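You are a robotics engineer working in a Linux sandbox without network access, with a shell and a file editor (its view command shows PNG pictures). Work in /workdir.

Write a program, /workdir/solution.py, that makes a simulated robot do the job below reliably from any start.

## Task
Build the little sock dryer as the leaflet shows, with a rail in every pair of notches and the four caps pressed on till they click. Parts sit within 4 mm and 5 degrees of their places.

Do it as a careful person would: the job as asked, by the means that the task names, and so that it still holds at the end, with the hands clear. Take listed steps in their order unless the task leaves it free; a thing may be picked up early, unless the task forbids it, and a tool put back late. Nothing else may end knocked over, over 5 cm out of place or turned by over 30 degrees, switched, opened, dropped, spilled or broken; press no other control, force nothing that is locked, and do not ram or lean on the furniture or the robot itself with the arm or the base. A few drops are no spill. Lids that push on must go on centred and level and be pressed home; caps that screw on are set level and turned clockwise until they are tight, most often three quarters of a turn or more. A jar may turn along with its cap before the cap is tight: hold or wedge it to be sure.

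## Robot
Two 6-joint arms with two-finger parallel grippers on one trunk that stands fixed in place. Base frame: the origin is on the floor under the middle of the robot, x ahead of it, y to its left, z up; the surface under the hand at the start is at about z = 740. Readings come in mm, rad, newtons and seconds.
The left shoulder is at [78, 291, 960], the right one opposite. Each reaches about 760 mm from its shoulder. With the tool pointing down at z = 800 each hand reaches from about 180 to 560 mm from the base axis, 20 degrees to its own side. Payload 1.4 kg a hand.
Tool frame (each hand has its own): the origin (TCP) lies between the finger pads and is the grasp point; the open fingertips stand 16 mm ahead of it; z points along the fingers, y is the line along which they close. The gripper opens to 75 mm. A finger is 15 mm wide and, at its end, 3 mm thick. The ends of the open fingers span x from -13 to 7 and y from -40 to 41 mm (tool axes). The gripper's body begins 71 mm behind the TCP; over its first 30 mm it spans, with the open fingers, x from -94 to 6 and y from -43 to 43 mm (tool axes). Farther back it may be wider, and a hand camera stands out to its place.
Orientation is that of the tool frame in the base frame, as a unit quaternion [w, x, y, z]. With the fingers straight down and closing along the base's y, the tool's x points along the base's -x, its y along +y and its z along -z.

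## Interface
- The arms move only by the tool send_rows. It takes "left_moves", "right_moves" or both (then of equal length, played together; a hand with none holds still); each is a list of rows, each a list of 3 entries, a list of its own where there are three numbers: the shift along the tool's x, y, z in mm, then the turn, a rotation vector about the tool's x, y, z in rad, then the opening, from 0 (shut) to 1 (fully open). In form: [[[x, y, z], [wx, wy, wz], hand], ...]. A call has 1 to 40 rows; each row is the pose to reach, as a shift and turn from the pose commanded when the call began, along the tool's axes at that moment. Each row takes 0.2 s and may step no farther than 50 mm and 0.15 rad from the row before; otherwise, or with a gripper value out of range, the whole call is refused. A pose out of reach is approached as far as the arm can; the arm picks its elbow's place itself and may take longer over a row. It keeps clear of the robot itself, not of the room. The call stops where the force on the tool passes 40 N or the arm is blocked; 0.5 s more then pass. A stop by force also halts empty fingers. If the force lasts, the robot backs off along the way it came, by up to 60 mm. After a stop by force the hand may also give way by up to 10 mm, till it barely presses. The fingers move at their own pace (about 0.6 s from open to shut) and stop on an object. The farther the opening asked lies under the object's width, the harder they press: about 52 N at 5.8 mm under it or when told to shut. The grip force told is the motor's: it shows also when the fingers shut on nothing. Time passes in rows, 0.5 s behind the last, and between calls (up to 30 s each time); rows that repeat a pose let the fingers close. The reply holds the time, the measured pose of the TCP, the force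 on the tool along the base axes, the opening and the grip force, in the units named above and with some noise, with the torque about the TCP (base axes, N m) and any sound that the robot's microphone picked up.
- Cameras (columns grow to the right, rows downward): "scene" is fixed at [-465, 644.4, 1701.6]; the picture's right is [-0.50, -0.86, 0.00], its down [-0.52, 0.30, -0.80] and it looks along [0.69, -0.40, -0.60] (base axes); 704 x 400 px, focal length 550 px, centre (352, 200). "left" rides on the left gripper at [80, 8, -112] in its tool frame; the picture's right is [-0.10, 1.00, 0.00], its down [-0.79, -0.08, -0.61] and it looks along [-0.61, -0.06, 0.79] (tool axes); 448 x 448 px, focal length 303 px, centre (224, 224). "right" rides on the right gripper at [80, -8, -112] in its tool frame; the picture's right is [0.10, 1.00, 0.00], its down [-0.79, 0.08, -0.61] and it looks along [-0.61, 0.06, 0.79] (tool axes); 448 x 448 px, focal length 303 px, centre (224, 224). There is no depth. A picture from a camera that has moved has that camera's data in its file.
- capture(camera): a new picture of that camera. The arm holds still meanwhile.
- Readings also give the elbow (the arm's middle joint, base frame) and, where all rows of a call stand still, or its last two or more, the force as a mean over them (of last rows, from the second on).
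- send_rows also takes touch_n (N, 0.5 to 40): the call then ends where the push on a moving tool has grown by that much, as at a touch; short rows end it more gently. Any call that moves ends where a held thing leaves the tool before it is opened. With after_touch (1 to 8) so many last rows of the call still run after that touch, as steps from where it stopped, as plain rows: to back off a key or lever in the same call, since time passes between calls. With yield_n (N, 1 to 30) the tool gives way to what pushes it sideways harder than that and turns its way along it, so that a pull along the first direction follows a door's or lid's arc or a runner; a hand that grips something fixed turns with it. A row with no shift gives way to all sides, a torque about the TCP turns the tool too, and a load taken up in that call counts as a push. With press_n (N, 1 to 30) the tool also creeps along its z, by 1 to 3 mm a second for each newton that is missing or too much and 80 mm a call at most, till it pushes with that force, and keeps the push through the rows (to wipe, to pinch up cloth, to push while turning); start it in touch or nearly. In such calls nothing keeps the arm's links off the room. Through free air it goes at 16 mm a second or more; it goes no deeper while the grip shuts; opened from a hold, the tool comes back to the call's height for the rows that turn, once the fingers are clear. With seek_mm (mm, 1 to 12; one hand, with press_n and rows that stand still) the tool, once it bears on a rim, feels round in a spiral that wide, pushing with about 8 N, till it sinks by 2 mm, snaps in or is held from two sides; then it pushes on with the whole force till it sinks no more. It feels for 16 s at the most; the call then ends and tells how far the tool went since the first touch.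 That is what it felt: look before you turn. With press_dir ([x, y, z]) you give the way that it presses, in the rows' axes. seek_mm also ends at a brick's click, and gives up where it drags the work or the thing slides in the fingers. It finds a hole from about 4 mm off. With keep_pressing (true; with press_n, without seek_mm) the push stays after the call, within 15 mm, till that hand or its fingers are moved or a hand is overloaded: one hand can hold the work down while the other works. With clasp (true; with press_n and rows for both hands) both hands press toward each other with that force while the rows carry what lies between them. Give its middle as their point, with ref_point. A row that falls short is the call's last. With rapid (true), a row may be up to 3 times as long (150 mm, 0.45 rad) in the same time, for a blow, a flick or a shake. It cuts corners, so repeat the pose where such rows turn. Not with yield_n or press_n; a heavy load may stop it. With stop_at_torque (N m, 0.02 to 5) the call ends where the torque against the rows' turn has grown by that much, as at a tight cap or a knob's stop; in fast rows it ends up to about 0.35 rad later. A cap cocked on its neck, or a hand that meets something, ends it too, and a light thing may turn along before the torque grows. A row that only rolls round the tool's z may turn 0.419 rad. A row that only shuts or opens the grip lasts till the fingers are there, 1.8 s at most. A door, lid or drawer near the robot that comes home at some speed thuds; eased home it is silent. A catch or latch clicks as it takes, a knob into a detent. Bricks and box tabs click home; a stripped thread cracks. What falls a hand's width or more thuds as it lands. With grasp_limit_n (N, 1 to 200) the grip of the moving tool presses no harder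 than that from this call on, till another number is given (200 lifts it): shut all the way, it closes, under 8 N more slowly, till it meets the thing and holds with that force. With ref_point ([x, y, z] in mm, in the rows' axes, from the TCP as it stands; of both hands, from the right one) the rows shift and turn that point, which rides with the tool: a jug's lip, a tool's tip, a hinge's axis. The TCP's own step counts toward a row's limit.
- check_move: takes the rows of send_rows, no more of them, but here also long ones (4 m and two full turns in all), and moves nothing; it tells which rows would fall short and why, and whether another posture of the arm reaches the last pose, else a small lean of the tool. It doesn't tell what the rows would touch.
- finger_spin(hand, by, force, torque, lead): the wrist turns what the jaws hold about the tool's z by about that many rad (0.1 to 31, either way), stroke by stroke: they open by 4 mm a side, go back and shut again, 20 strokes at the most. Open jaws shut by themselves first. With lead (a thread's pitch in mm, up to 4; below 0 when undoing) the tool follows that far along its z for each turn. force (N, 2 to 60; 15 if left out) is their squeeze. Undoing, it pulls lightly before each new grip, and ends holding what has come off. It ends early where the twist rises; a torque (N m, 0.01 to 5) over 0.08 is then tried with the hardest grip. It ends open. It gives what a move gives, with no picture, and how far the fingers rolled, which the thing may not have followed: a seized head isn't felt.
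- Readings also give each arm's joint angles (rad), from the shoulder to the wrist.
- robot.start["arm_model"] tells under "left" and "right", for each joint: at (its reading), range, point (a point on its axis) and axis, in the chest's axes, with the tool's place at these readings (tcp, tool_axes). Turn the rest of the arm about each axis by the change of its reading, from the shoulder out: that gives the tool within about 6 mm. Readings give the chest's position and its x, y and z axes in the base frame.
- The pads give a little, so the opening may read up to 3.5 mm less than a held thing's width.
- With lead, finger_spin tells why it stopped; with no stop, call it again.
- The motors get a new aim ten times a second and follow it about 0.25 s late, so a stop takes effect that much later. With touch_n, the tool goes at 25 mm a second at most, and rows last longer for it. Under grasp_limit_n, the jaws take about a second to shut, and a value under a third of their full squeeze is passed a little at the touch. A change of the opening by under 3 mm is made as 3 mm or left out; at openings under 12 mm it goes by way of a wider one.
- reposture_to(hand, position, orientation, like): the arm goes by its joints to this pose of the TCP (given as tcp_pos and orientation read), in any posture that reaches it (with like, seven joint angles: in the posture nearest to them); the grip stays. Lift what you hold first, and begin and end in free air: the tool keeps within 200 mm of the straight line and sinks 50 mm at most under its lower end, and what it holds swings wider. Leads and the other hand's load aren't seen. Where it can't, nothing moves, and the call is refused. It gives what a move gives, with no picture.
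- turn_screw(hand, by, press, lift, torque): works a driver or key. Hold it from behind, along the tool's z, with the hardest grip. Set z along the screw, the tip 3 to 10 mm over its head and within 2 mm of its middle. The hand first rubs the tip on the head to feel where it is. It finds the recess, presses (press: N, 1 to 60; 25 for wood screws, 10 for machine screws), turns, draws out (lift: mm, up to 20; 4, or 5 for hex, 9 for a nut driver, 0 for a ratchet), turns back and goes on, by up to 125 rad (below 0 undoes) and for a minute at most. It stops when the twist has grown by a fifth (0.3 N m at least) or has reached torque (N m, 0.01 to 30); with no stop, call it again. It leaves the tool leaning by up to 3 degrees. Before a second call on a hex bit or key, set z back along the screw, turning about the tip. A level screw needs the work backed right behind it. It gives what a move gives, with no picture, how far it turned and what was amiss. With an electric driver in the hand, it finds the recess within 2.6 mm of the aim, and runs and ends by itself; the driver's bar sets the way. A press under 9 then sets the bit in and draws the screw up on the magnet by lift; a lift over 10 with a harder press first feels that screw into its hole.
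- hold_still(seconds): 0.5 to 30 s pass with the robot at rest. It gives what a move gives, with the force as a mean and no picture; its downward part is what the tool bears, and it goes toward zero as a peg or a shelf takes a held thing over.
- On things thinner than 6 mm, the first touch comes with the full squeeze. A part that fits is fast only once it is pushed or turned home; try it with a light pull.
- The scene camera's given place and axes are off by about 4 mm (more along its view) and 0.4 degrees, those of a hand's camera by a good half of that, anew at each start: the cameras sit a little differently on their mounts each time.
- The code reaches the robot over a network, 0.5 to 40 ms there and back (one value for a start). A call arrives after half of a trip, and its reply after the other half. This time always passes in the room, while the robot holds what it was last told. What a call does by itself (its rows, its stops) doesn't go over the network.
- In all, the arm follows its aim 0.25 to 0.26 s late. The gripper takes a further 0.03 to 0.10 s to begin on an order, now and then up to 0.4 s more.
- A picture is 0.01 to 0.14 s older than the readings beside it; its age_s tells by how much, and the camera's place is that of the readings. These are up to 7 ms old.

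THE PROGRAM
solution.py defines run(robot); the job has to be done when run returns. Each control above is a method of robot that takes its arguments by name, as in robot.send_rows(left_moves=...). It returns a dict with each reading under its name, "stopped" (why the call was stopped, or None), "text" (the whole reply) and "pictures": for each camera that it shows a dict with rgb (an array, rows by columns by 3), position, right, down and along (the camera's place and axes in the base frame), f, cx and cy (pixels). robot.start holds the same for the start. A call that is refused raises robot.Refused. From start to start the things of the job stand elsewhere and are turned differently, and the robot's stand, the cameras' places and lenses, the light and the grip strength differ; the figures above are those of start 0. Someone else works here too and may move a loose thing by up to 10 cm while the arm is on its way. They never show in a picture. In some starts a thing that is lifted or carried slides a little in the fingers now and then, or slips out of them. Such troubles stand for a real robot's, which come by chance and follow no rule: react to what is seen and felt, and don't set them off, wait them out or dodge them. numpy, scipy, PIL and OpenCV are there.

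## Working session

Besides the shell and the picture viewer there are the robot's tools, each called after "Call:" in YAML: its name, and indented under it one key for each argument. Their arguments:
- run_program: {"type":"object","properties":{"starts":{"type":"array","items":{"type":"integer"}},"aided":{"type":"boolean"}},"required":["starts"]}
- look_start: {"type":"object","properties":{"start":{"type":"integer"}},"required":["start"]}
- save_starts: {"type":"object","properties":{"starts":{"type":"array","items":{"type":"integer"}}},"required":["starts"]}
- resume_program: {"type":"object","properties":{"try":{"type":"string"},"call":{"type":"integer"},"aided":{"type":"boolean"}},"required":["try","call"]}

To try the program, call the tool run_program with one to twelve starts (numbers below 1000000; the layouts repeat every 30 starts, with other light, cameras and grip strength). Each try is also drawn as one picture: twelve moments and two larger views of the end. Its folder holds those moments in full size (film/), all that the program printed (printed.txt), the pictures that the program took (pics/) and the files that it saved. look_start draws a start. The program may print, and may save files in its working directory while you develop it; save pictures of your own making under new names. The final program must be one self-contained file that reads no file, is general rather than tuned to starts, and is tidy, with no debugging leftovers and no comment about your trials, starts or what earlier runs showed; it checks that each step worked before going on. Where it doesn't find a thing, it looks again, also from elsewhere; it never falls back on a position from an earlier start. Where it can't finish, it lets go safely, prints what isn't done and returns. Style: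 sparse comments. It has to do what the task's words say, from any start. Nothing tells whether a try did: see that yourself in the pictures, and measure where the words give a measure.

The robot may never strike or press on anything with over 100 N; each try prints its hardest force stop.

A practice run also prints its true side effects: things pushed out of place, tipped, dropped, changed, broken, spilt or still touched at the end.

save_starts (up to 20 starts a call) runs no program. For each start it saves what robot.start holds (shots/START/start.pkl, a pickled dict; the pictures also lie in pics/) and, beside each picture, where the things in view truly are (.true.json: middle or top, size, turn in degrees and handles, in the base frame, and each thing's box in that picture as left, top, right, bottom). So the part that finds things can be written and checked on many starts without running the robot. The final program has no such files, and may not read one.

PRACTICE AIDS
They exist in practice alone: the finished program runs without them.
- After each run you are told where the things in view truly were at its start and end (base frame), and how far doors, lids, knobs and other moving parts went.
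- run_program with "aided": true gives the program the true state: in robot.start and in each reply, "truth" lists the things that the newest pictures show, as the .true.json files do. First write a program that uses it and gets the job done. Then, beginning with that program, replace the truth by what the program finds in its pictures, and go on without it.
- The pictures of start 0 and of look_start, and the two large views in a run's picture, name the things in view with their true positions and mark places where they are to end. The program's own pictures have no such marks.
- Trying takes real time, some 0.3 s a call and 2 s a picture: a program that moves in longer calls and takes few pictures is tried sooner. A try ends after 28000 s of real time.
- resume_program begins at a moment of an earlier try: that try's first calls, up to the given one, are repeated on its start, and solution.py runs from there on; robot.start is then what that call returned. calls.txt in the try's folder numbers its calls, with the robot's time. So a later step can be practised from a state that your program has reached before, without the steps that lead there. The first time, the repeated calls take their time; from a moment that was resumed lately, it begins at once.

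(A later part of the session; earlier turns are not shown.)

```bash
cd /workdir && cat src/i_work.py solution.py dev/harness.py dev/seed.py dev/fake.py dev/lib.py dev/ov.py
```

```text
# ---------------------------------------------------------------- skills

def pad_spread(local, along, across, pitch, cant):
    """Doubt about a held part: it may slide and pitch between the pads, but hardly move across them."""
    about = adjoint(inv(local))
    return about @ spread_about((0, 0, 6), (along, across, along), (cant, pitch, cant)) @ about.T


def flat_spread(part, shifts, turn, rise=0.05, tilt=0.01):
    """Doubt about a part that may have slid on the table."""
    about = adjoint(inv(part.pose) @ shift_by(part.middle))
    return about @ spread_about((0, 0, 0), (shifts, shifts, rise), (tilt, tilt, turn)) @ about.T


def misfit_slopes(part, seat):
    """Slopes of how far a part's key points lie from its holders' axes."""
    def point_slopes(thing, point):
        pose, slopes = thing.locate()
        return np.diag([1, 1, 0.6]) @ pose[:3, :3] @ np.c_[np.eye(3), np.cross(point, np.eye(3))] @ slopes
    rise = (0, 0, seat.height(part))
    keys = seat.keys if part.pose[:3, 0] @ seat.pose()[:3, 0] > 0 else seat.keys[::-1]
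    rows = [point_slopes(part, key) - point_slopes(holder, np.add(point, rise)) for key, (holder, point) in zip(keys, seat.holders)]
    return np.vstack(rows) / np.sqrt(len(rows))


def doubt(slopes, cov):
    return np.sqrt(np.trace(slopes @ cov @ slopes.T))


class Hands:
    """Moving about, looking, picking and placing."""

    def __init__(self, world):
        self.world, self.arms, self.estimate = world, world.arms, world.estimate

    def other(self, arm):
        return self.arms[OTHER[arm.hand]]

    def space(self, arm, without=(), also=()):
        other, load = self.other(arm), arm.load
        blocks = self.world.blocks([load, *without]) + arm_blocks(other.hand, other.posture, other.gap) + list(also)
        balls = load and Cluster(6, np.c_[apply(load.local, load.shape.balls[:, :3]), load.shape.balls[:, 3]])
        return Space(arm.hand, blocks, arm.gap, balls)

    def travel(self, arm, posture, make_way=True):
        if not reachable(posture):
            raise Trouble(f"the {arm.hand} arm cannot reach its goal")
        if not arm.synced:
            arm.sync()
        space = self.space(arm)
        if make_way and not self.parked(self.other(arm)):
            other = self.other(arm)
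            line = np.linspace(arm.posture, posture, 12)
            if Space(arm.hand, arm_blocks(other.hand, other.posture, other.gap), 75.0, space.load, 80.0).clearance(line).min() < 60:
                try:
                    self.park(other)
                except Trouble:
                    self.park(arm)
                    self.park(other)
                space = self.space(arm)
        path = space.path(arm.posture, posture)
        if path is None:
            raise Trouble(f"no free way for the {arm.hand} arm")
        dbg("travel", arm.hand, len(path), "clear %.0f" % space.clearance(space.paced(path)).min())
        arm.follow(arm.motors([path[0], *space.paced(path)])[1:], hold=2)

    def parked(self, arm):
        return np.abs(arm.q - PARKED[arm.hand]).max() < 0.2

    def park(self, arm):
        if not self.parked(arm):
            self.travel(arm, PARKED[arm.hand], False)

    def viewpoints(self, arm, target, near, far, also=(), count=5000):
        """Free postures in which the camera has a point well in view."""
        rise = np.arcsin(RNG.uniform(0.05, 1, count))
        aim = rot(2, RNG.uniform(-PI, PI, count)) @ rot(1, PI / 2 + rise) @ rot(2, RNG.uniform(-PI, PI, count))
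        cameras = shift_by(target) @ aim @ shift(z=-RNG.uniform(near, far, count)) @ rot(0, -12 * DEG)
        q = ik(arm.hand, cameras @ inv(arm.mount), 0.12)
        q = q[reachable(q)]
        return q[self.space(arm, also=also).clearance(q) > 28] if len(q) else q

    def worth(self, arm, posture, slopes, parts):
        """The doubt that would be left after a picture from a posture."""
        world, guess = self.world, copy.deepcopy(self.estimate)
        q = posture - arm.bias(arm.q)
        camera = arm.locate_camera(q)
        lens = Lens(camera[0], arm.f, arm.centre, world.screens(arm, q))
        guess.fade(arm.leftover, 0, 0.003 ** 2 * np.eye(6))
        evidence = []
        for part, outline in zip(parts, lens.outlines([(p.pose, p.shape) for p in parts], world.scene(), 70)):
            if outline.length > 30:
                pose, part_slopes = relative(camera, part.locate())
                evidence.append((part_slopes, *outline.information(pose, np.where(outline.silhouette, 0.5, 0.15))))
        if evidence:
            guess.absorb(*stacked(evidence)[:2])
        return doubt(slopes, guess.cov)

    def watch(self, arm, part, seat, also=(), stay=True):
        """Brings an arm to where it sees best how a part lies to its seat, and looks."""
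        slopes, parts = misfit_slopes(part, seat), [part] + [holder for holder, _ in seat.holders]
        target = seat.points(seat.height(part)).mean(0)
        size = 130 + 1.1 * np.ptp(seat.keys[:, 0])
        postures = list(self.viewpoints(arm, target, size, size + 170, also)[:16])
        if stay and self.space(arm, also=also).clearance(arm.posture)[0] > 20:
            postures.append(arm.posture)
        space = self.space(arm)
        costs = [self.worth(arm, q, slopes, parts) + space.stride(arm.posture, q) / 12000 for q in postures]
        for k in np.argsort(costs)[:3]:
            try:
                if np.abs(postures[k] - arm.posture).max() > 0.01:
                    arm.set_opening(75.0)
                    self.travel(arm, postures[k], False)
                dbg("watch expects %.2f of" % costs[k], len(costs))
                return self.world.observe(arm)
            except Trouble:
                continue

    def measure(self, arm, part, seat, also, wanted=0.5):
        """Looks until it is known well enough how a held part lies to its seat."""
        self.world.observe(arm)
        for look in range(2):
            left = doubt(misfit_slopes(part, seat), self.estimate.cov)
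            dbg("doubt %.2f" % left, "misfit", seat.misfit(part))
            if left < wanted * (1 + 0.6 * look):
                break
            self.watch(self.other(arm), part, seat, also, look == 0)
        dbg("doubt %.2f" % doubt(misfit_slopes(part, seat), self.estimate.cov), "misfit", seat.misfit(part))

    # -- taking

    def take(self, move):
        arm, part = self.arms[move.hand], move.part

        def tool(back=0.0):
            return part.pose @ move.from_twin @ move.grip @ shift(z=-back)

        arm.set_opening(move.opening)
        self.travel(arm, ik(arm.hand, tool(move.standoff + 12)))
        self.world.observe(arm)
        within = np.clip((move.opening - move.width) / 6, 0.8, 1.8)
        weights = np.diag([1, 1, 0.7, 30, 30, 30])
        arm.glide(tool(move.standoff - 6))
        dbg("take settle %.1f" % arm.settle(tool(move.standoff - 6), weights, 1.3 * within, 4))
        arm.glide(tool(), 5.0)
        dbg("take at", pose_error(arm.pose, tool()) * [1, 1, 1, 57, 57, 57])
        arm.settle(tool(), weights, 1.3 * within, 3)
        dbg("take at", pose_error(arm.pose, tool()) * [1, 1, 1, 57, 57, 57])
        slip = untwist(inv(arm.pose) @ tool()) * (1, 0, 1, 0, 1, 0)
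        arm.set_opening(0.0)
        dbg("gap", arm.gap, move.width)
        if not -4.5 < arm.gap - move.width < 2.5:
            arm.set_opening(move.opening)
            arm.glide(arm.pose @ shift(z=-move.standoff))
            raise Trouble(f"the {part.kind} was not gripped")
        local = twist(slip) @ inv(move.grip)
        part.put(arm, local, pad_spread(local, 1.3, 0.5, 1.3, 0.6))
        arm.load = part

    def lift(self, arm, height):
        arm.glide(shift(z=height) @ arm.pose, 6.0)
        dbg("lifted gap", arm.gap)

    # -- leaving

    def holding(self, move, height):
        """The tool pose that holds the part at a height over its seat."""
        return move.seat.pose(height) @ move.to_twin @ inv(move.part.local)

    def lower(self, move, height, stride):
        """Guides the part down to a height over its seat, pushing harder where it sticks."""
        arm, part, seat = self.arms[move.hand], move.part, move.seat
        force = 0.0
        for _ in range(40):
            now = seat.height(part)
            if now < height + 1.5:
                return True
            push = arm.give(seat.points(now).mean(0), -force * seat.pose()[:3, 2])
            arm.glide(self.holding(move, max(now - (stride if force == 0 else 5), height - 1)), 4.0, push)
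            dbg("lower %.1f -> %.1f F %.0f" % (now, seat.height(part), force), seat.misfit(part), "f", arm.force)
            if now - seat.height(part) > 1.5:
                force = max(force - 1, 0) * (now - seat.height(part) < 8)
            elif force >= seat.force:
                return False
            else:
                force = min(1.5 * force + 2, seat.force)
        return False

    def insert(self, move):
        arm, part, seat = self.arms[move.hand], move.part, move.seat
        self.travel(arm, ik(arm.hand, self.holding(move, seat.above)))
        arm.glide(self.holding(move, seat.entry + 12))
        tools = [self.holding(move, h) for h in np.linspace(0, seat.entry + 12, 3)] + [self.holding(move, 0) @ shift(z=-move.standoff - 20)]
        swept = [b for q in ik(arm.hand, np.array(tools)) if reachable(q) for b in arm_blocks(arm.hand, q, move.opening)]
        for attempt in range(3):
            self.measure(arm, part, seat, swept)
            hover = self.holding(move, seat.entry + 4)
            arm.glide(hover, 4.0)
            dbg("hover", seat.misfit(part))
            weights = lever_weights(hover, apply(part.pose, seat.keys), 0.3, 35)
            dbg("settle %.2f" % arm.settle(hover, weights, 0.9, 8), seat.misfit(part))
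            if self.lower(move, seat.entry - 7, 12):
                break
            arm.glide(self.holding(move, seat.entry + 10))
            self.jostled(move)
        else:
            raise Trouble(f"the {part.kind} does not go in")
        self.lower(move, -6, 22)
        self.jostled(move)
        self.world.observe(self.other(arm))
        dbg("pressed", seat.misfit(part))
        arm.follow([arm.q], np.zeros(6))
        self.release(move)

    def jostled(self, move):
        base = self.world.base
        base.loosen(flat_spread(base, 1.0, 0.4))
        move.part.loosen(pad_spread(move.part.local, 1.0, 0.15, 1.0, 0.3))

    def release(self, move):
        arm, part = self.arms[move.hand], move.part
        arm.set_opening(move.opening)
        arm.load = None
        part.attach(self.world.base if move.seat.holders else None)
        part.loosen(spread_about(part.shape.middle, 1.0, 0.8))
        arm.glide(arm.pose @ shift(z=-move.standoff - 8), 6.0)

    def slide(self, move):
        arm, base = self.arms[move.hand], move.part
        self.take(move)
        way = ik(arm.hand, shift(z=1) @ between(base.pose, move.seat.final, 40) @ inv(base.local))
        if reachable(way).all():
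            arm.follow(arm.motors(way)[1:])
        dbg("slid", untwist(inv(move.seat.final) @ base.pose) * [1, 1, 1, 57, 57, 57])
        flat = shift(*base.pose[:2, 3], TABLE) @ rot(2, heading(base.pose))
        self.release(move)
        base.put(None, flat, 0)
        base.loosen(flat_spread(base, 5, 2.5))
exec(open('/workdir/dev/lib.py').read())
def run(robot):
    robot,n=begin(robot)
    try:
        W=World(robot);H=Hands(W);P=Planner(W);seed(W,n,caps=False)
        for a in W.arms.values():
            v=View(robot.start['pictures'][a.hand]);W.calibrate_mount(a,v);a.sync();a.follow(np.linspace(a.q,a.q-[0,.25,0,0,0,0],5)[1:]);H.park(a)
        for a in W.arms.values():
            for T in (W.base,W.board if a.hand=='right' else W.tray,W.base):
                H.travel(a,H.viewpoints(a,T.middle,350,450)[0]);W.observe(a)
            H.park(a)
        checkpoint(W,'seen')
        m=P.building_site()
        if m: H.slide(m);a=W.arms[m.hand];W.observe(a);H.travel(a,H.viewpoints(a,W.base.middle,300,400)[0]);W.observe(a);dbg(W.base.pose[:3,3],heading(W.base.pose)/DEG)
        for k,seat in enumerate(leaflet(W)):
            checkpoint(W,seat.kind)
            if k==4: break
            m=P.plan([p for p in W.of_kind(seat.kind) if p.seat is None],seat);a=W.arms[m.hand];dbg('MOVE',m.hand,name(W,m.part),m.cost,m.width,inv(m.grip)[:3,2:].T)
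            h=lift_of(m.part);H.take(m);H.lift(a,h);H.insert(m);seat.part=m.part;m.part.seat=seat
            W.observe(a);W.observe(H.other(a));dbg('DONE',seat.misfit(m.part))
    except Exception: traceback.print_exc(file=G.out);traceback.print_exc()
"""dev harness: loads src/*.py as module 'core', logs, records replies, checkpoints"""
import os,sys,glob,pickle,time,types,re,traceback
os.environ.setdefault('OMP_NUM_THREADS','1');os.environ.setdefault('OPENBLAS_NUM_THREADS','1')
core=types.ModuleType('core');sys.modules['core']=core
for _f in sorted(glob.glob('/workdir/src/[a-y]_*.py')): exec(compile(open(_f).read(),_f,'exec'),core.__dict__)
from core import *
cv2.setNumThreads(1)
np.set_printoptions(precision=1,suppress=True,linewidth=190)
class G: n=0;pic=0;out=sys.stdout;t0=time.time();clock=0;save=False
def dbg(*a): print('[%d]'%G.n,*[np.round(x,2) if isinstance(x,float) else x for x in a],file=G.out,flush=True)
def overlay(view,world,sc=2,things=None):
    im=cv2.resize(view.rgb,None,fx=sc,fy=sc,interpolation=cv2.INTER_CUBIC);things=things or world.scene()
    if things:
      for (m,sh),o in zip(things,view.outlines(things,things,500)):
        for p,s in zip((view.pixels(apply(inv(view.pose)@m,o.points))+.5)*sc-.5,o.silhouette): cv2.circle(im,(int(p[0]*4),int(p[1]*4)),3,(255,0,0) if s else (255,255,0),-1,cv2.LINE_AA,2)
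    return im
def show(ims,cols=2,f='/workdir/v/m.png'):
    ims=list(ims);ims+=[ims[0]*0]*(-len(ims)%cols);cv2.imwrite(f,np.vstack([np.hstack(ims[i:i+cols]) for i in range(0,len(ims),cols)])[...,::-1])
def name(w,p): return p.kind[:2]+str(w.of_kind(p.kind).index(p))
def dbg_view(w,arm,view):
    dbg('see',arm.hand[0],' '.join('%s:%.2f/%d'%(name(w,p),p.match,p.seen) for p in w.parts if p.match is not None))
    if G.save: cv2.imwrite('o%04d.jpg'%G.n,overlay(view,w)[...,::-1],[1,88])
def dbg_reply(r):
    if r.get('stopped'): dbg('STOPPED',r['stopped'])
    for k in r:
        if 'sound' in k or 'heard' in k or 'reach' in k: dbg('REPLY',k,r[k])
core.dbg,core.dbg_view,core.dbg_reply=dbg,dbg_view,dbg_reply
class Proxy:
    real=None;rec=None
    def __getstate__(s): return {'x':1}
    def __getattr__(s,k):
        if k.startswith('__'): raise AttributeError(k)
        if k in('start','Refused'): return getattr(Proxy.real,k)
        def f(**a):
            r=getattr(Proxy.real,k)(**a);G.n+=1;G.clock=r.get('clock',G.clock)
            if Proxy.rec: pickle.dump((G.n,k,a,r),Proxy.rec);Proxy.rec.flush()
            return r
        return f
class Pk(pickle.Pickler):
    def persistent_id(s,o):
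        if isinstance(o,Shape):
            for k,v in SHAPES.items():
                if v is o: return k
class Up(pickle.Unpickler):
    def persistent_load(s,k): return SHAPES[k]
def checkpoint(state,tag=''):
    dbg('CHECKPOINT',tag,'clock %.0f real %.0f cpu %.0f'%(G.clock,time.time()-G.t0,time.process_time()))
    if G.save: Pk(open('ck%04d.pkl'%G.n,'wb')).dump((state,G.n,core.RNG.bit_generator.state))
def restore(f):
    state,G.n,core.RNG.bit_generator.state=Up(open(f,'rb')).load();return state
def begin(robot):
    Proxy.real=robot;Proxy.rec=open('rec.pkl','wb');pickle.dump((0,'start',{},robot.start),Proxy.rec);G.out=open('log.txt','w');G.save=True
    return Proxy(),int(re.search(r'start(\d+)',os.getcwd()).group(1))
def records(d):
    out=[];f=open(d+'/rec.pkl','rb')
    try:
        while 1: out.append(pickle.load(f))
    except EOFError: return out
exec(open('/workdir/dev/seed.py').read())
sys.path.insert(0,'/workdir/dev')
from lay import truth
def seed(W,n,caps=True,sd=0):
    T=truth(31 if n%30==1 else n%30);g=lambda k:[t for t in T if k in t['name']];flat=lambda s,t:spread_about([0,0,0],[s,s,.1],[.02,.02,t])
    u=np.array([t['centre'] for t in g('upright')]);u=u[np.argsort(u[:,0])];yaw=np.arctan2(*(u[-1]-u[0])[1::-1]);c=u.mean(0)-[35*(len(u)==3),0,0]
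    W.board.put(None,shift(c[0],c[1],TABLE)@rot(2,yaw),flat(4,1));b=g('base')[0];W.base.put(None,shift(*b['centre'][:2],TABLE)@rot(2,b['yaw']*DEG),flat(4,1))
    r=np.array([t['centre'] for t in g('rail')]).mean(0);W.tray.put(None,shift(r[0],r[1],TABLE)@rot(2,g('rail')[0]['yaw']*DEG),flat(4,1))
    W.front_edge={8:445,15:495,29:445}.get(n%30,c[0])-245
    for p,x in zip(W.of_kind('upright'),BOARD_UPRIGHTS): p.put(W.board,shift(x,0,11),spread_about([0,0,15],.3,.4))
    for p,y in zip(W.of_kind('rail'),TRAY_RAILS): p.put(W.tray,shift(0,y,TRAY_RAIL_Z),spread_about([0,0,0],[2,.5,.5],.1))
    for kind,ys in(('wide',[195,152]),('narrow',[109,66])):
        ts=g(kind);ps=W.of_kind(kind)
        for p,t in zip(ps,ts):
            m=shift(*t['centre'])@rot(2,t['yaw']*DEG)@rot(0,PI/2*(t['tilt']>60))@shift(z=-13);p.put(None,m,spread_about([0,0,13],[4,4,2],[2,2,2]))
            l=(inv(W.board.pose)@m)[:3,3];ys=[y for y in ys if abs(y-l[1])+abs(l[0])>6]
        for p,y in zip(ps[len(ts):],ys): p.put(W.board,shift(0,y,11),spread_about([0,0,0],[1,1,.3],[.1,.1,.5]))
    if caps:
        rg=np.random.default_rng(n)
        for p,y in zip(W.of_kind('cap'),(20,80,140,200)): p.put(None,W.board.pose@shift(rg.uniform(-215,-180),y+rg.uniform(-15,15),0)@rot(2,rg.uniform(-3,3))@RESTS['cap'][rg.integers(3)],flat(2,2))
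# ideal stand-in robot with blank pictures, to catch plain errors before a real run
exec(open('/workdir/dev/lib.py').read())
class Fake:
    class Refused(Exception): pass
    def __init__(s,n):
        s.start=pickle.load(open(f'/workdir/shots/{n}/start.pkl','rb'));W=World(s);s.q={h:a.q for h,a in W.arms.items()};s.c=dict(s.q);s.m={h:a.mount for h,a in W.arms.items()};s.g={h:75 for h in HANDS}
    def reply(s):
        r={'stopped':None,'text':''}
        for h,q in s.q.items():
            T=fk(h,q);k=SIDE[h];r[h+'_tcp_pos']=T[:3,3];r[h+'_orientation']=np.roll(Rotation.from_matrix(T[:3,:3]).as_quat(),1);r[h+'_finger_gap']=s.g[h];r[h+'_contact_force']=[0,0,0]
            r[h+'_joint angles']=[-k*q[0],q[1],0,q[2]+PI/2,q[3]+PI/2,k*q[4]+PI/2,k*q[5]]
        return r
    def reposture_to(s,hand,**k): s.c[hand]=s.q[hand];return s.reply()
    def send_rows(s,**k):
        for h in HANDS:
            T=fk(h,s.c[h])
            for r in k.get(h+'_moves',[]):
                s.c[h]=ik(h,T@twist(np.r_[r[0],r[1]]));s.q[h]=np.clip(s.q[h],s.c[h]-FRICTION_LAG,s.c[h]+FRICTION_LAG);s.g[h]=max(r[2]*75,11)
        return s.reply()
    def capture(s,camera):
        T=fk(camera,s.q[camera])@s.m[camera];p=dict(s.start['pictures'][camera]);p.update(rgb=p['rgb']*0+100,position=T[:3,3],right=T[:3,0],down=T[:3,1],along=T[:3,2]);return {'pictures':{camera:p}}
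n=int(sys.argv[1]);os.makedirs(f'/tmp/start{n}',exist_ok=True);os.chdir(f'/tmp/start{n}');exec(open('/workdir/solution.py').read());run(Fake(n))
import sys;sys.path.insert(0,'/workdir/dev')
from harness import *
# ov.py RUN START cols scale n n n  [CROP env]
import sys,glob,os;sys.path.insert(0,'/workdir/dev')
from mont import mont
d='/workdir/runs/%03d_start%s'%(int(sys.argv[1]),sys.argv[2]);fs=[]
for n in sys.argv[5:]:
    a,b=(map(int,n.split('-')) if '-' in n else (int(n),int(n)));fs+=[f for f in sorted(glob.glob(d+'/o*.jpg')) if a<=int(os.path.basename(f)[1:5])<=b]
mont(fs,'/workdir/v/m.png',int(sys.argv[3]),float(sys.argv[4]),tuple(map(int,os.environ['CROP'].split(','))) if 'CROP' in os.environ else None)
```

```bash
cd /workdir && tail -40 runs/011_start2/log.txt | cut -c1-220; ls runs/011_start0 | head -80; cat dev/lay.py dev/p2.py dev/mont.py
```

```text
[42] gap 11.7 13
[43] lifted gap 11.7
[43] travel left 2 clear 40
[44] travel right 2 clear 11
[47] see r tr0:0.39/316 up0:0.81/316 ra0:0.96/161 ra1:0.87/263 ra2:0.80/450 ra3:0.78/492 ra4:0.77/466 ra5:0.78/435 ra6:0.69/404 ra7:0.70/377
[47] doubt 1.86 misfit [ 5.7 -8.6 33.9 -0.   2.5]
[48] travel left 2 clear 13
[49] watch expects 0.65 of 17
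[50] see l ba0:0.83/1109 bo0:0.69/319 up0:0.77/295 up1:0.55/224 up2:0.47/210 wi0:0.83/272 wi1:0.69/148 na0:0.77/82 na1:0.23/55 ra0:0.90/184 ra1:0.94/76
[50] doubt 0.63 misfit [ 5.3 -7.6 34.3 -0.   2. ]
[50] doubt 0.63 misfit [ 5.3 -7.6 34.3 -0.   2. ]
[51] hover [ 1.5 -2.2 30.6 -0.   0.8]
[52] settle 0.84 [ 0.3 -0.  33.4 -0.   0.4]
[53] lower 33.4 -> 23.8 F 0 [-0.1  1.2 23.8 -0.   0.2] f [4.4 5.5 1.3]
[54] lower 23.8 -> 4.9 F 0 [-0.4  1.1  4.9 -0.   0.2] f [5.3 5.3 1.1]
[55] lower 4.9 -> -0.9 F 0 [ 0.1  1.1 -0.9 -0.   0.3] f [0.9 0.7 4.6]
[56] lower -0.9 -> -1.0 F 0 [-1.2  3.  -1.  -0.   0.5] f [1.5 1.4 5.9]
[57] lower -1.0 -> -1.9 F 2 [-1.1  2.7 -1.9 -0.   0.5] f [0.1 1.1 5.5]
[58] lower -1.9 -> -3.3 F 5 [-2.2  5.8 -3.3 -0.   1. ] f [0.5 1.1 9.6]
[59] lower -3.3 -> -4.4 F 10 [-1.2  3.4 -4.4 -0.   0.6] f [-3.1 -3.2  7.9]
[60] STOPPED stopped in row 7 (right hand): the arm was blocked; the commanded pose is now the measured one
Traceback (most recent call last):
  File "solution.py", line 19, in run
    h=lift_of(m.part);H.take(m);H.lift(a,h);H.insert(m);seat.part=m.part;m.part.seat=seat
                                            ~~~~~~~~^^^
  File "/workdir/src/i_work.py", line 208, in insert
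    self.lower(move, -6, 22)
    ~~~~~~~~~~^^^^^^^^^^^^^^
  File "/workdir/src/i_work.py", line 179, in lower
    arm.glide(self.holding(move, max(now - (stride if force == 0 else 5), height - 1)), 4.0, push)
    ~~~~~~~~~^^^^^^^^^^^^^^^^^^^^^^^^^^^^^^^^^^^^^^^^^^^^^^^^^^^^^^^^^^^^^^^^^^^^^^^^^^^^^^^^^^^^^
  File "/workdir/src/e_arm.py", line 218, in glide
    self.follow((motors + np.linspace(self.q - motors[0], 0, count + 1))[1:], push)
    ~~~~~~~~~~~^^^^^^^^^^^^^^^^^^^^^^^^^^^^^^^^^^^^^^^^^^^^^^^^^^^^^^^^^^^^^^^^^^^^
  File "/workdir/src/e_arm.py", line 203, in follow
    self.send(commands + commands[-1:] * hold)
    ~~~~~~~~~^^^^^^^^^^^^^^^^^^^^^^^^^^^^^^^^^
  File "/workdir/src/e_arm.py", line 188, in send
    raise Trouble(f"the {self.hand} arm was stopped ({reply['stopped'] or 'out of reach'})")
core.Trouble: the right arm was stopped (stopped in row 7 (right hand): the arm was blocked; the commanded pose is now the measured one)
calls.txt
ck0020.pkl
ck0034.pkl
ck0064.pkl
ck0094.pkl
ck0129.pkl
ck0157.pkl
film
film.png
log.txt
o0008.jpg
o0010.jpg
o0012.jpg
o0015.jpg
o0017.jpg
o0019.jpg
o0023.jpg
o0032.jpg
o0034.jpg
o0037.jpg
o0046.jpg
o0048.jpg
o0059.jpg
o0063.jpg
o0064.jpg
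o0067.jpg
o0075.jpg
o0078.jpg
o0089.jpg
o0093.jpg
o0094.jpg
o0098.jpg
o0105.jpg
o0108.jpg
o0124.jpg
o0128.jpg
o0129.jpg
o0131.jpg
o0139.jpg
o0140.jpg
o0152.jpg
o0156.jpg
o0157.jpg
pics
printed.txt
rec.pkl
solution.py
import json,glob,pickle,numpy as np
def truth(n):
    out={}
    for f in glob.glob(f'/workdir/shots/{n}/pics/*.true.json'):
        d=json.load(open(f)); d=d if isinstance(d,list) else d.get('things',d)
        for t in d: out[(t['name'],tuple(t['centre']))]=t
    return list(out.values())
if __name__=='__main__':
    for n in [0]+list(range(2,30))+[31]:
        T=truth(n);s=pickle.load(open(f'/workdir/shots/{n}/start.pkl','rb'))
        g=lambda k:[t for t in T if k in t['name']]
        b=g('base');u=np.array([t['centre'] for t in g('upright')]);r=np.array([t['centre'] for t in g('rail')])
        print(n,'base',b[0]['centre'],b[0].get('yaw'),'up',u.mean(0).round(),len(u),'rail',r.mean(0).round(),len(r),np.round(s['chest position']),np.round(s['left_tcp_pos']),np.round(s['right_tcp_pos']))
s=pickle.load(open('/workdir/shots/0/start.pkl','rb'));p=s['pictures']['scene']
if __name__=='__main__':
  for z in (870,893):
    for uv in [(281,358),(610,217),(688,260),(534,345),(372,368),(600,255)]:
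        d=np.array(p['along'])+np.array(p['right'])*(uv[0]-352)/550+np.array(p['down'])*(uv[1]-200)/550
        print(z,uv,(p['position']+d*(z-p['position'][2])/d[2]).round())
exec(open('/workdir/dev/lib.py').read());exec(open('/workdir/dev/seed.py').read())
def desc(m,t):
    a=m.part.pose@m.from_twin@m.grip;b=m.seat.pose()@m.to_twin@m.grip;ti=lambda x:np.degrees(np.arccos(-x[2,2]))
    return '%s%s%s%.0f(w%.0f,%.0f>%.0f)'%(m.part.kind[0],m.hand[0].upper(),'~' if isinstance(m.seat,Spot) else '',m.cost,m.width,ti(a),ti(b))
for n in map(int,sys.argv[1:]):
    class Rb: start=pickle.load(open(f'/workdir/shots/{n}/start.pkl','rb'))
    W=World(Rb);seed(W,n);P=Planner(W);t=time.time();out=[]
    for k in range(2):
        m=P.building_site()
        if m: out.append(desc(m,t));W.base.put(None,m.seat.pose(),0)
    out.append('base %s %.0f |'%(W.base.pose[:2,3].round(),heading(W.base.pose)/DEG))
    for seat in leaflet(W):
        parts=[p for p in W.of_kind(seat.kind) if p.seat is None]
        for k in range(4):
            m=P.plan(parts,seat)
            if m is None: break
            out.append(desc(m,t));m.part.put(None,m.seat.pose(),0)
            if m.seat is seat: break
        if m is None or m.seat is not seat: out.append('FAIL-'+seat.kind);seat.part=parts[0];parts[0].put(None,seat.pose(),0)
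        else: seat.part=m.part
        seat.part.seat=seat
    print(n,'%.0fs'%(time.time()-t),' '.join(out),flush=True)
import sys,glob,os
from PIL import Image, ImageDraw
def mont(files,out,cols=4,sc=1,crop=None):
    ims=[Image.open(f).convert('RGB') for f in files]
    if crop: ims=[i.crop(crop) for i in ims]
    ims=[i.resize((int(i.width*sc),int(i.height*sc)),Image.LANCZOS) for i in ims]
    w=max(i.width for i in ims);h=max(i.height for i in ims)
    M=Image.new('RGB',(w*min(cols,len(ims)),h*((len(ims)+cols-1)//cols)))
    for k,(i,f) in enumerate(zip(ims,files)):
        ImageDraw.Draw(i).text((3,3),os.path.basename(f)[:-4],fill=(255,0,0));M.paste(i,(w*(k%cols),h*(k//cols)))
    M.save(out)
if __name__=='__main__':
    run=glob.glob('/workdir/runs/%03d_*'%int(sys.argv[1]))
    run=[r for r in run if len(run)==1 or r.endswith('start'+os.environ.get('S',''))][0]
    cols=int(sys.argv[2]);sc=float(sys.argv[3])
    fs=[]
    for n in sys.argv[4:]:
        if '-' in n:
            a,b=map(int,n.split('-'));fs+=[f for f in sorted(glob.glob(run+'/pics/*.png')) if a<=int(os.path.basename(f).split('_')[0])<=b]
        else: fs+=sorted(glob.glob(run+'/pics/%03d_*.png'%int(n)))
    crop=tuple(map(int,os.environ['CROP'].split(','))) if 'CROP' in os.environ else None
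    mont(fs,'/workdir/v/m.png',cols,sc,crop)
```

```bash
cd /workdir && sed -n 1,200p runs/011_start0/log.txt | cut -c1-200 | tail -130
```

```text
[37] see l bo0:0.94/32 up0:0.96/465 up1:0.90/467 up2:0.98/510 up3:0.94/480
[39] take settle 1.0
[40] take at [ 2.1  1.3 -0.6  0.3  0.   0.6]
[41] take at [ 0.7  0.6 -1.3  0.2  0.3  0.2]
[42] gap 11.7 13
[43] lifted gap 11.7
[43] travel left 5 clear 15
[46] see l tr0:0.54/106 up0:0.69/315 ra0:0.92/116 ra1:0.94/128 ra2:0.95/138 ra3:0.85/105 ra4:0.81/51
[46] doubt 2.10 misfit [-3.6 -2.5 40.5  0.   0.9]
[46] travel right 5 clear 25
[47] watch expects 0.84 of 17
[48] see r ba0:0.94/1415 tr0:0.48/190 up0:0.94/378 wi0:0.98/68 ra0:0.77/310 ra1:0.65/286 ra2:0.65/277 ra3:0.95/144 ra4:0.93/137 ra5:0.79/129 ra6:0.71/122 ra7:0.69/116
[48] doubt 0.65 misfit [-3.7 -2.8 41.8  0.   0.7]
[48] doubt 0.65 misfit [-3.7 -2.8 41.8  0.   0.7]
[49] hover [-2.5  0.5 34.5  0.   0.3]
[51] settle 0.77 [ 0.3 -0.4 37.6  0.   0.3]
[52] lower 37.6 -> 25.3 F 0 [-0.8 -0.6 25.3  0.   0.1] f [ 0.  -0.8  0.8]
[53] lower 25.3 -> 1.2 F 0 [-0.3  0.1  1.2  0.   0.1] f [ 0.  -0.2  1.2]
[54] lower 1.2 -> -1.4 F 0 [ 3.1  0.7 -1.4  0.   0.5] f [ 0.6 -2.3  7. ]
[55] lower -1.4 -> -2.1 F 0 [ 3.1  0.5 -2.1  0.   0.6] f [-0.2 -0.8  5.4]
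[56] lower -2.1 -> -2.8 F 2 [ 2.9  0.7 -2.8  0.   0.5] f [ 1.7 -1.9  7.4]
[57] lower -2.8 -> -3.5 F 5 [ 2.1  0.1 -3.5  0.   0.4] f [ 0.1 -0.9  9.6]
[58] lower -3.5 -> -5.0 F 10 [ 0.9 -0.1 -5.   0.   0.1] f [-0.7 -0.5 14.1]
[59] see r ba0:0.94/1387 tr0:0.52/188 up0:0.87/338 wi0:1.00/57 ra0:0.80/319 ra1:0.66/288 ra2:0.67/279 ra3:0.97/144 ra4:0.95/137 ra5:0.89/131 ra6:0.75/123 ra7:0.77/118
[59] pressed [ 0.  -1.2 -1.1  0.   0.8]
[63] see l tr0:0.75/126 up0:0.92/424 ra0:0.94/168 ra1:0.91/180 ra2:0.94/184 ra3:0.93/136 ra4:0.88/85 ra5:0.74/39
[64] see r ba0:0.96/1381 tr0:0.47/185 up0:0.92/385 wi0:1.00/57 ra0:0.80/320 ra1:0.67/289 ra2:0.65/274 ra3:0.97/145 ra4:0.96/135 ra5:0.84/129 ra6:0.68/123 ra7:0.75/118
[64] DONE [0.1 0.2 0.3 0.  0.2]
[64] CHECKPOINT upright clock 165 real 144 cpu 27
[64] MOVE left up1 4.98 13 [[ -0.9  -0.   -0.5]
 [140.4   0.   84.5]]
[64] travel right 3 clear 21
[65] travel left 2 clear 23
[67] see l up1:0.80/497 up2:0.91/389 up3:0.95/526
[69] take settle 1.5
[70] take at [ 0.5  1.  -0.2  0.1 -0.   0.1]
[70] take at [ 0.5  1.  -0.2  0.1 -0.   0.1]
[71] gap 11.5 13
[72] lifted gap 11.5
[72] travel left 5 clear 13
[75] see l tr0:0.58/52 up0:0.82/437 up1:0.80/239 ra0:0.77/78 ra1:0.76/81 ra2:0.74/44
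[75] doubt 2.71 misfit [-1.7 -0.2 43.6  0.   1.1]
[75] travel right 3 clear 23
[77] watch expects 1.04 of 3
[78] see r ba0:0.95/899 bo0:0.64/133 up0:0.88/577 up1:0.86/218 wi0:0.90/105
[78] doubt 0.70 misfit [-0.1  0.2 43.3  0.   0.7]
[78] doubt 0.70 misfit [-0.1  0.2 43.3  0.   0.7]
[79] hover [ 0.1  2.2 34.   0.   0.4]
[80] settle 0.97 [ 0.1  0.8 34.1  0.   0.3]
[81] lower 34.1 -> 23.4 F 0 [ 1.4  1.2 23.4  0.   0.3] f [ 1.4 -0.6  1.3]
[82] lower 23.4 -> 1.3 F 0 [1.9 0.8 1.3 0.  0.2] f [ 1.6 -0.4  0.9]
[83] lower 1.3 -> 1.1 F 0 [4.7 4.7 1.1 0.  1.6] f [-0.1 -2.   7.2]
[84] lower 1.1 -> -0.0 F 2 [ 2.5  1.7 -0.   0.   0.6] f [-4.2  4.3  1.8]
[85] lower -0.0 -> -1.2 F 5 [ 2.9  0.3 -1.2  0.   0.6] f [ 0.  -1.7 11.2]
[86] lower -1.2 -> -3.4 F 10 [ 1.1  1.7 -3.4  0.   0.4] f [-1.5  0.4 13.2]
[87] lower -3.4 -> -3.3 F 8 [ 2.4  1.5 -3.3  0.   0.5] f [ 0.   0.3 13.2]
[88] lower -3.3 -> -4.8 F 14 [-0.1  2.7 -4.8  0.   0.5] f [-2.   2.8 15.5]
[89] see r ba0:0.92/885 bo0:0.76/133 up0:0.86/580 up1:0.02/270 wi0:0.96/94
[89] pressed [ 0.1  3.  -4.8  0.   0.5]
[93] see l tr0:0.71/91 up0:0.88/361 up1:0.81/490 ra0:0.92/168 ra1:0.80/126 ra2:0.79/86 ra3:0.61/42
[94] see r ba0:0.93/886 bo0:0.76/133 up0:0.88/580 up1:0.78/254 wi0:0.94/91
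[94] DONE [0.7 0.1 0.1 0.  0.1]
[94] CHECKPOINT upright clock 232 real 203 cpu 35
[94] MOVE right up2 3.39 13 [[ -0.5  -0.   -0.9]
 [ 96.5   0.  173.5]]
[95] travel left 4 clear 26
[96] travel right 7 clear 21
[98] see r ba0:0.98/159 bo0:0.48/295 up2:0.99/474 up3:0.98/344 wi0:0.96/322 wi1:0.97/302 na0:0.99/183 na1:0.00/137
[99] take settle 1.4
[100] take at [ 0.6  1.5 -0.7  0.2  0.2 -0.2]
[100] take at [ 0.6  1.5 -0.7  0.2  0.2 -0.2]
[101] gap 11.7 13
[102] lifted gap 11.7
[102] travel right 2 clear 12
[105] see r ba0:0.97/420 tr0:0.83/344 up0:1.00/55 up2:0.86/370 ra0:0.94/273 ra1:0.93/224 ra2:0.95/213 ra3:0.90/187 ra4:0.87/140 ra5:0.87/109 ra6:0.81/81 ra7:0.79/87
[105] doubt 0.97 misfit [-2.4 -6.7 36.7  0.   1.8]
[106] travel left 2 clear 31
[107] watch expects 0.54 of 17
[108] see l ba0:0.93/1328 bo0:0.84/280 up0:0.82/76 up1:0.67/44 up2:0.93/395 wi0:0.92/362 wi1:0.86/203 na0:0.79/97 na1:0.00/31
[108] doubt 0.42 misfit [-2.7 -6.  36.4  0.   1.4]
[108] doubt 0.42 misfit [-2.7 -6.  36.4  0.   1.4]
[109] hover [-2.3 -4.5 32.   0.   1.1]
[114] settle 0.75 [ 0.1  0.7 36.2  0.   0.2]
[115] lower 36.2 -> 20.5 F 0 [-0.5  0.3 20.5  0.   0.2] f [2.1 6.5 1.7]
[116] lower 20.5 -> 0.5 F 0 [-0.5  0.3  0.5  0.   0.1] f [2.4 5.5 3.4]
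[117] lower 0.5 -> -0.4 F 0 [-0.1  0.5 -0.4  0.   0.4] f [1.5 3.6 6.9]
[118] lower -0.4 -> -0.1 F 2 [-0.   0.9 -0.1  0.   0.4] f [-3.9 -5.9  1.2]
[119] lower -0.1 -> -0.9 F 5 [-0.2  0.2 -0.9  0.   0.3] f [-1.  -2.5  6.8]
[120] lower -0.9 -> -1.9 F 10 [-1.8  0.2 -1.9  0.   0.2] f [-1.7 -3.8 10.5]
[121] lower -1.9 -> -3.7 F 14 [-2.9 -1.6 -3.7  0.   0.2] f [-0.6  0.1 20.2]
[122] lower -3.7 -> -3.6 F 13 [-3.2 -1.2 -3.6  0.   0.4] f [-2.2 -0.6 16.7]
[123] lower -3.6 -> -3.6 F 14 [-2.7 -1.5 -3.6  0.   0.3] f [-2.6 -4.6 16. ]
[124] see l ba0:0.95/1314 bo0:0.82/285 up0:0.81/71 up1:0.88/39 up2:0.97/330 wi0:0.93/323 wi1:0.76/123
[124] pressed [ 0.5 -0.2 -1.5  0.   0.3]
[128] see r ba0:0.97/528 tr0:0.76/267 up0:0.90/157 up2:0.97/498 ra0:0.95/259 ra1:0.96/211 ra2:0.89/159 ra3:0.83/122 ra4:0.88/105 ra5:0.90/69 ra6:0.93/46 ra7:0.84/54
[129] see l ba0:0.94/1314 bo0:0.81/282 up0:0.86/68 up1:0.83/39 up2:0.99/370 wi0:0.95/349 wi1:0.82/207 na0:0.81/113 na1:0.00/35
[129] DONE [0.2 0.1 0.2 0.  0. ]
[129] CHECKPOINT upright clock 304 real 271 cpu 43
[129] MOVE right up3 3.2 13 [[ -0.6  -0.   -0.8]
 [124.8   0.  153.7]]
[129] travel right 3 clear 21
[131] see r bo0:0.10/157 up3:0.96/473 wi0:0.24/47
[132] take settle 2.0
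[133] take at [ 0.5  2.4 -2.  -0.1  0.1  0.2]
[134] take at [-0.7  0.5 -1.5 -0.6  0.5 -0.2]
[135] gap 11.7 13
[136] lifted gap 11.7
[136] travel right 4 clear 20
[139] see r tr0:1.00/118 up2:0.98/462 up3:0.92/336 ra0:0.94/81 ra1:0.93/94 ra2:0.85/104 ra3:0.81/111 ra4:0.76/123 ra5:0.76/128 ra6:0.72/124 ra7:0.60/60
[139] doubt 1.34 misfit [-0.9 -3.9 39.5 -0.   0.7]
[139] watch expects 0.57 of 17
[140] see l ba0:0.94/1252 bo0:0.88/221 up0:0.89/71 up1:0.92/39 up2:0.96/371 up3:0.58/303 wi0:0.94/338 wi1:0.88/125 na0:0.91/100
[140] doubt 0.53 misfit [-0.  -3.4 39.8 -0.   0.3]
[140] doubt 0.53 misfit [-0.  -3.4 39.8 -0.   0.3]
[141] hover [ 1.2  1.  40.1 -0.   0.4]
[143] settle 0.81 [ 0.7 -0.4 36.7 -0.   0.2]
[144] lower 36.7 -> 21.7 F 0 [ 0.2  0.8 21.7 -0.   0.2] f [4.2 3.7 1.4]
[145] lower 21.7 -> 0.6 F 0 [ 0.1  0.9  0.6 -0.   0.3] f [3.9 3.4 2.8]
[146] lower 0.6 -> -1.1 F 0 [-0.   1.1 -1.1 -0.   0.4] f [ 3.3  1.  10. ]
[147] lower -1.1 -> -1.1 F 0 [-0.2  1.8 -1.1 -0.   0.5] f [2.3 0.3 9.4]
[148] lower -1.1 -> -1.3 F 2 [-0.1  1.6 -1.3 -0.   0.4] f [ 0.1 -1.7  7.3]
[149] lower -1.3 -> -1.7 F 5 [-0.3  1.2 -1.7 -0.   0.4] f [ 2.   0.1 13.4]
[150] lower -1.7 -> -3.1 F 10 [-0.5 -0.2 -3.1 -0.   0.2] f [ 0.1 -1.3 16.7]
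[151] lower -3.1 -> -3.9 F 14 [-1.2 -0.8 -3.9 -0.   0.2] f [ 1.2  0.7 21.2]
[152] see l ba0:0.94/1254 bo0:0.89/235 up0:0.93/65 up1:0.74/33 up2:0.97/375 up3:0.93/310 wi0:0.93/337 wi1:0.84/132 na0:0.88/116
[152] pressed [ 1.  -1.6 -2.2 -0.   0.3]
[156] see r ba0:0.85/54 tr0:0.99/156 up2:0.90/374 up3:0.90/470 ra0:0.96/109 ra1:0.93/127 ra2:0.80/132 ra3:0.79/136 ra4:0.77/146 ra5:0.74/149 ra6:0.72/152 ra7:0.59/132
[157] see l ba0:0.95/1254 bo0:0.85/231 up0:0.98/65 up1:0.82/36 up2:0.96/371 up3:0.94/315 wi0:0.94/337 wi1:0.91/123 na0:0.97/88
[157] DONE [-0.   0.4  0.1 -0.   0.2]
[157] CHECKPOINT wide clock 350 real 324 cpu 48
```

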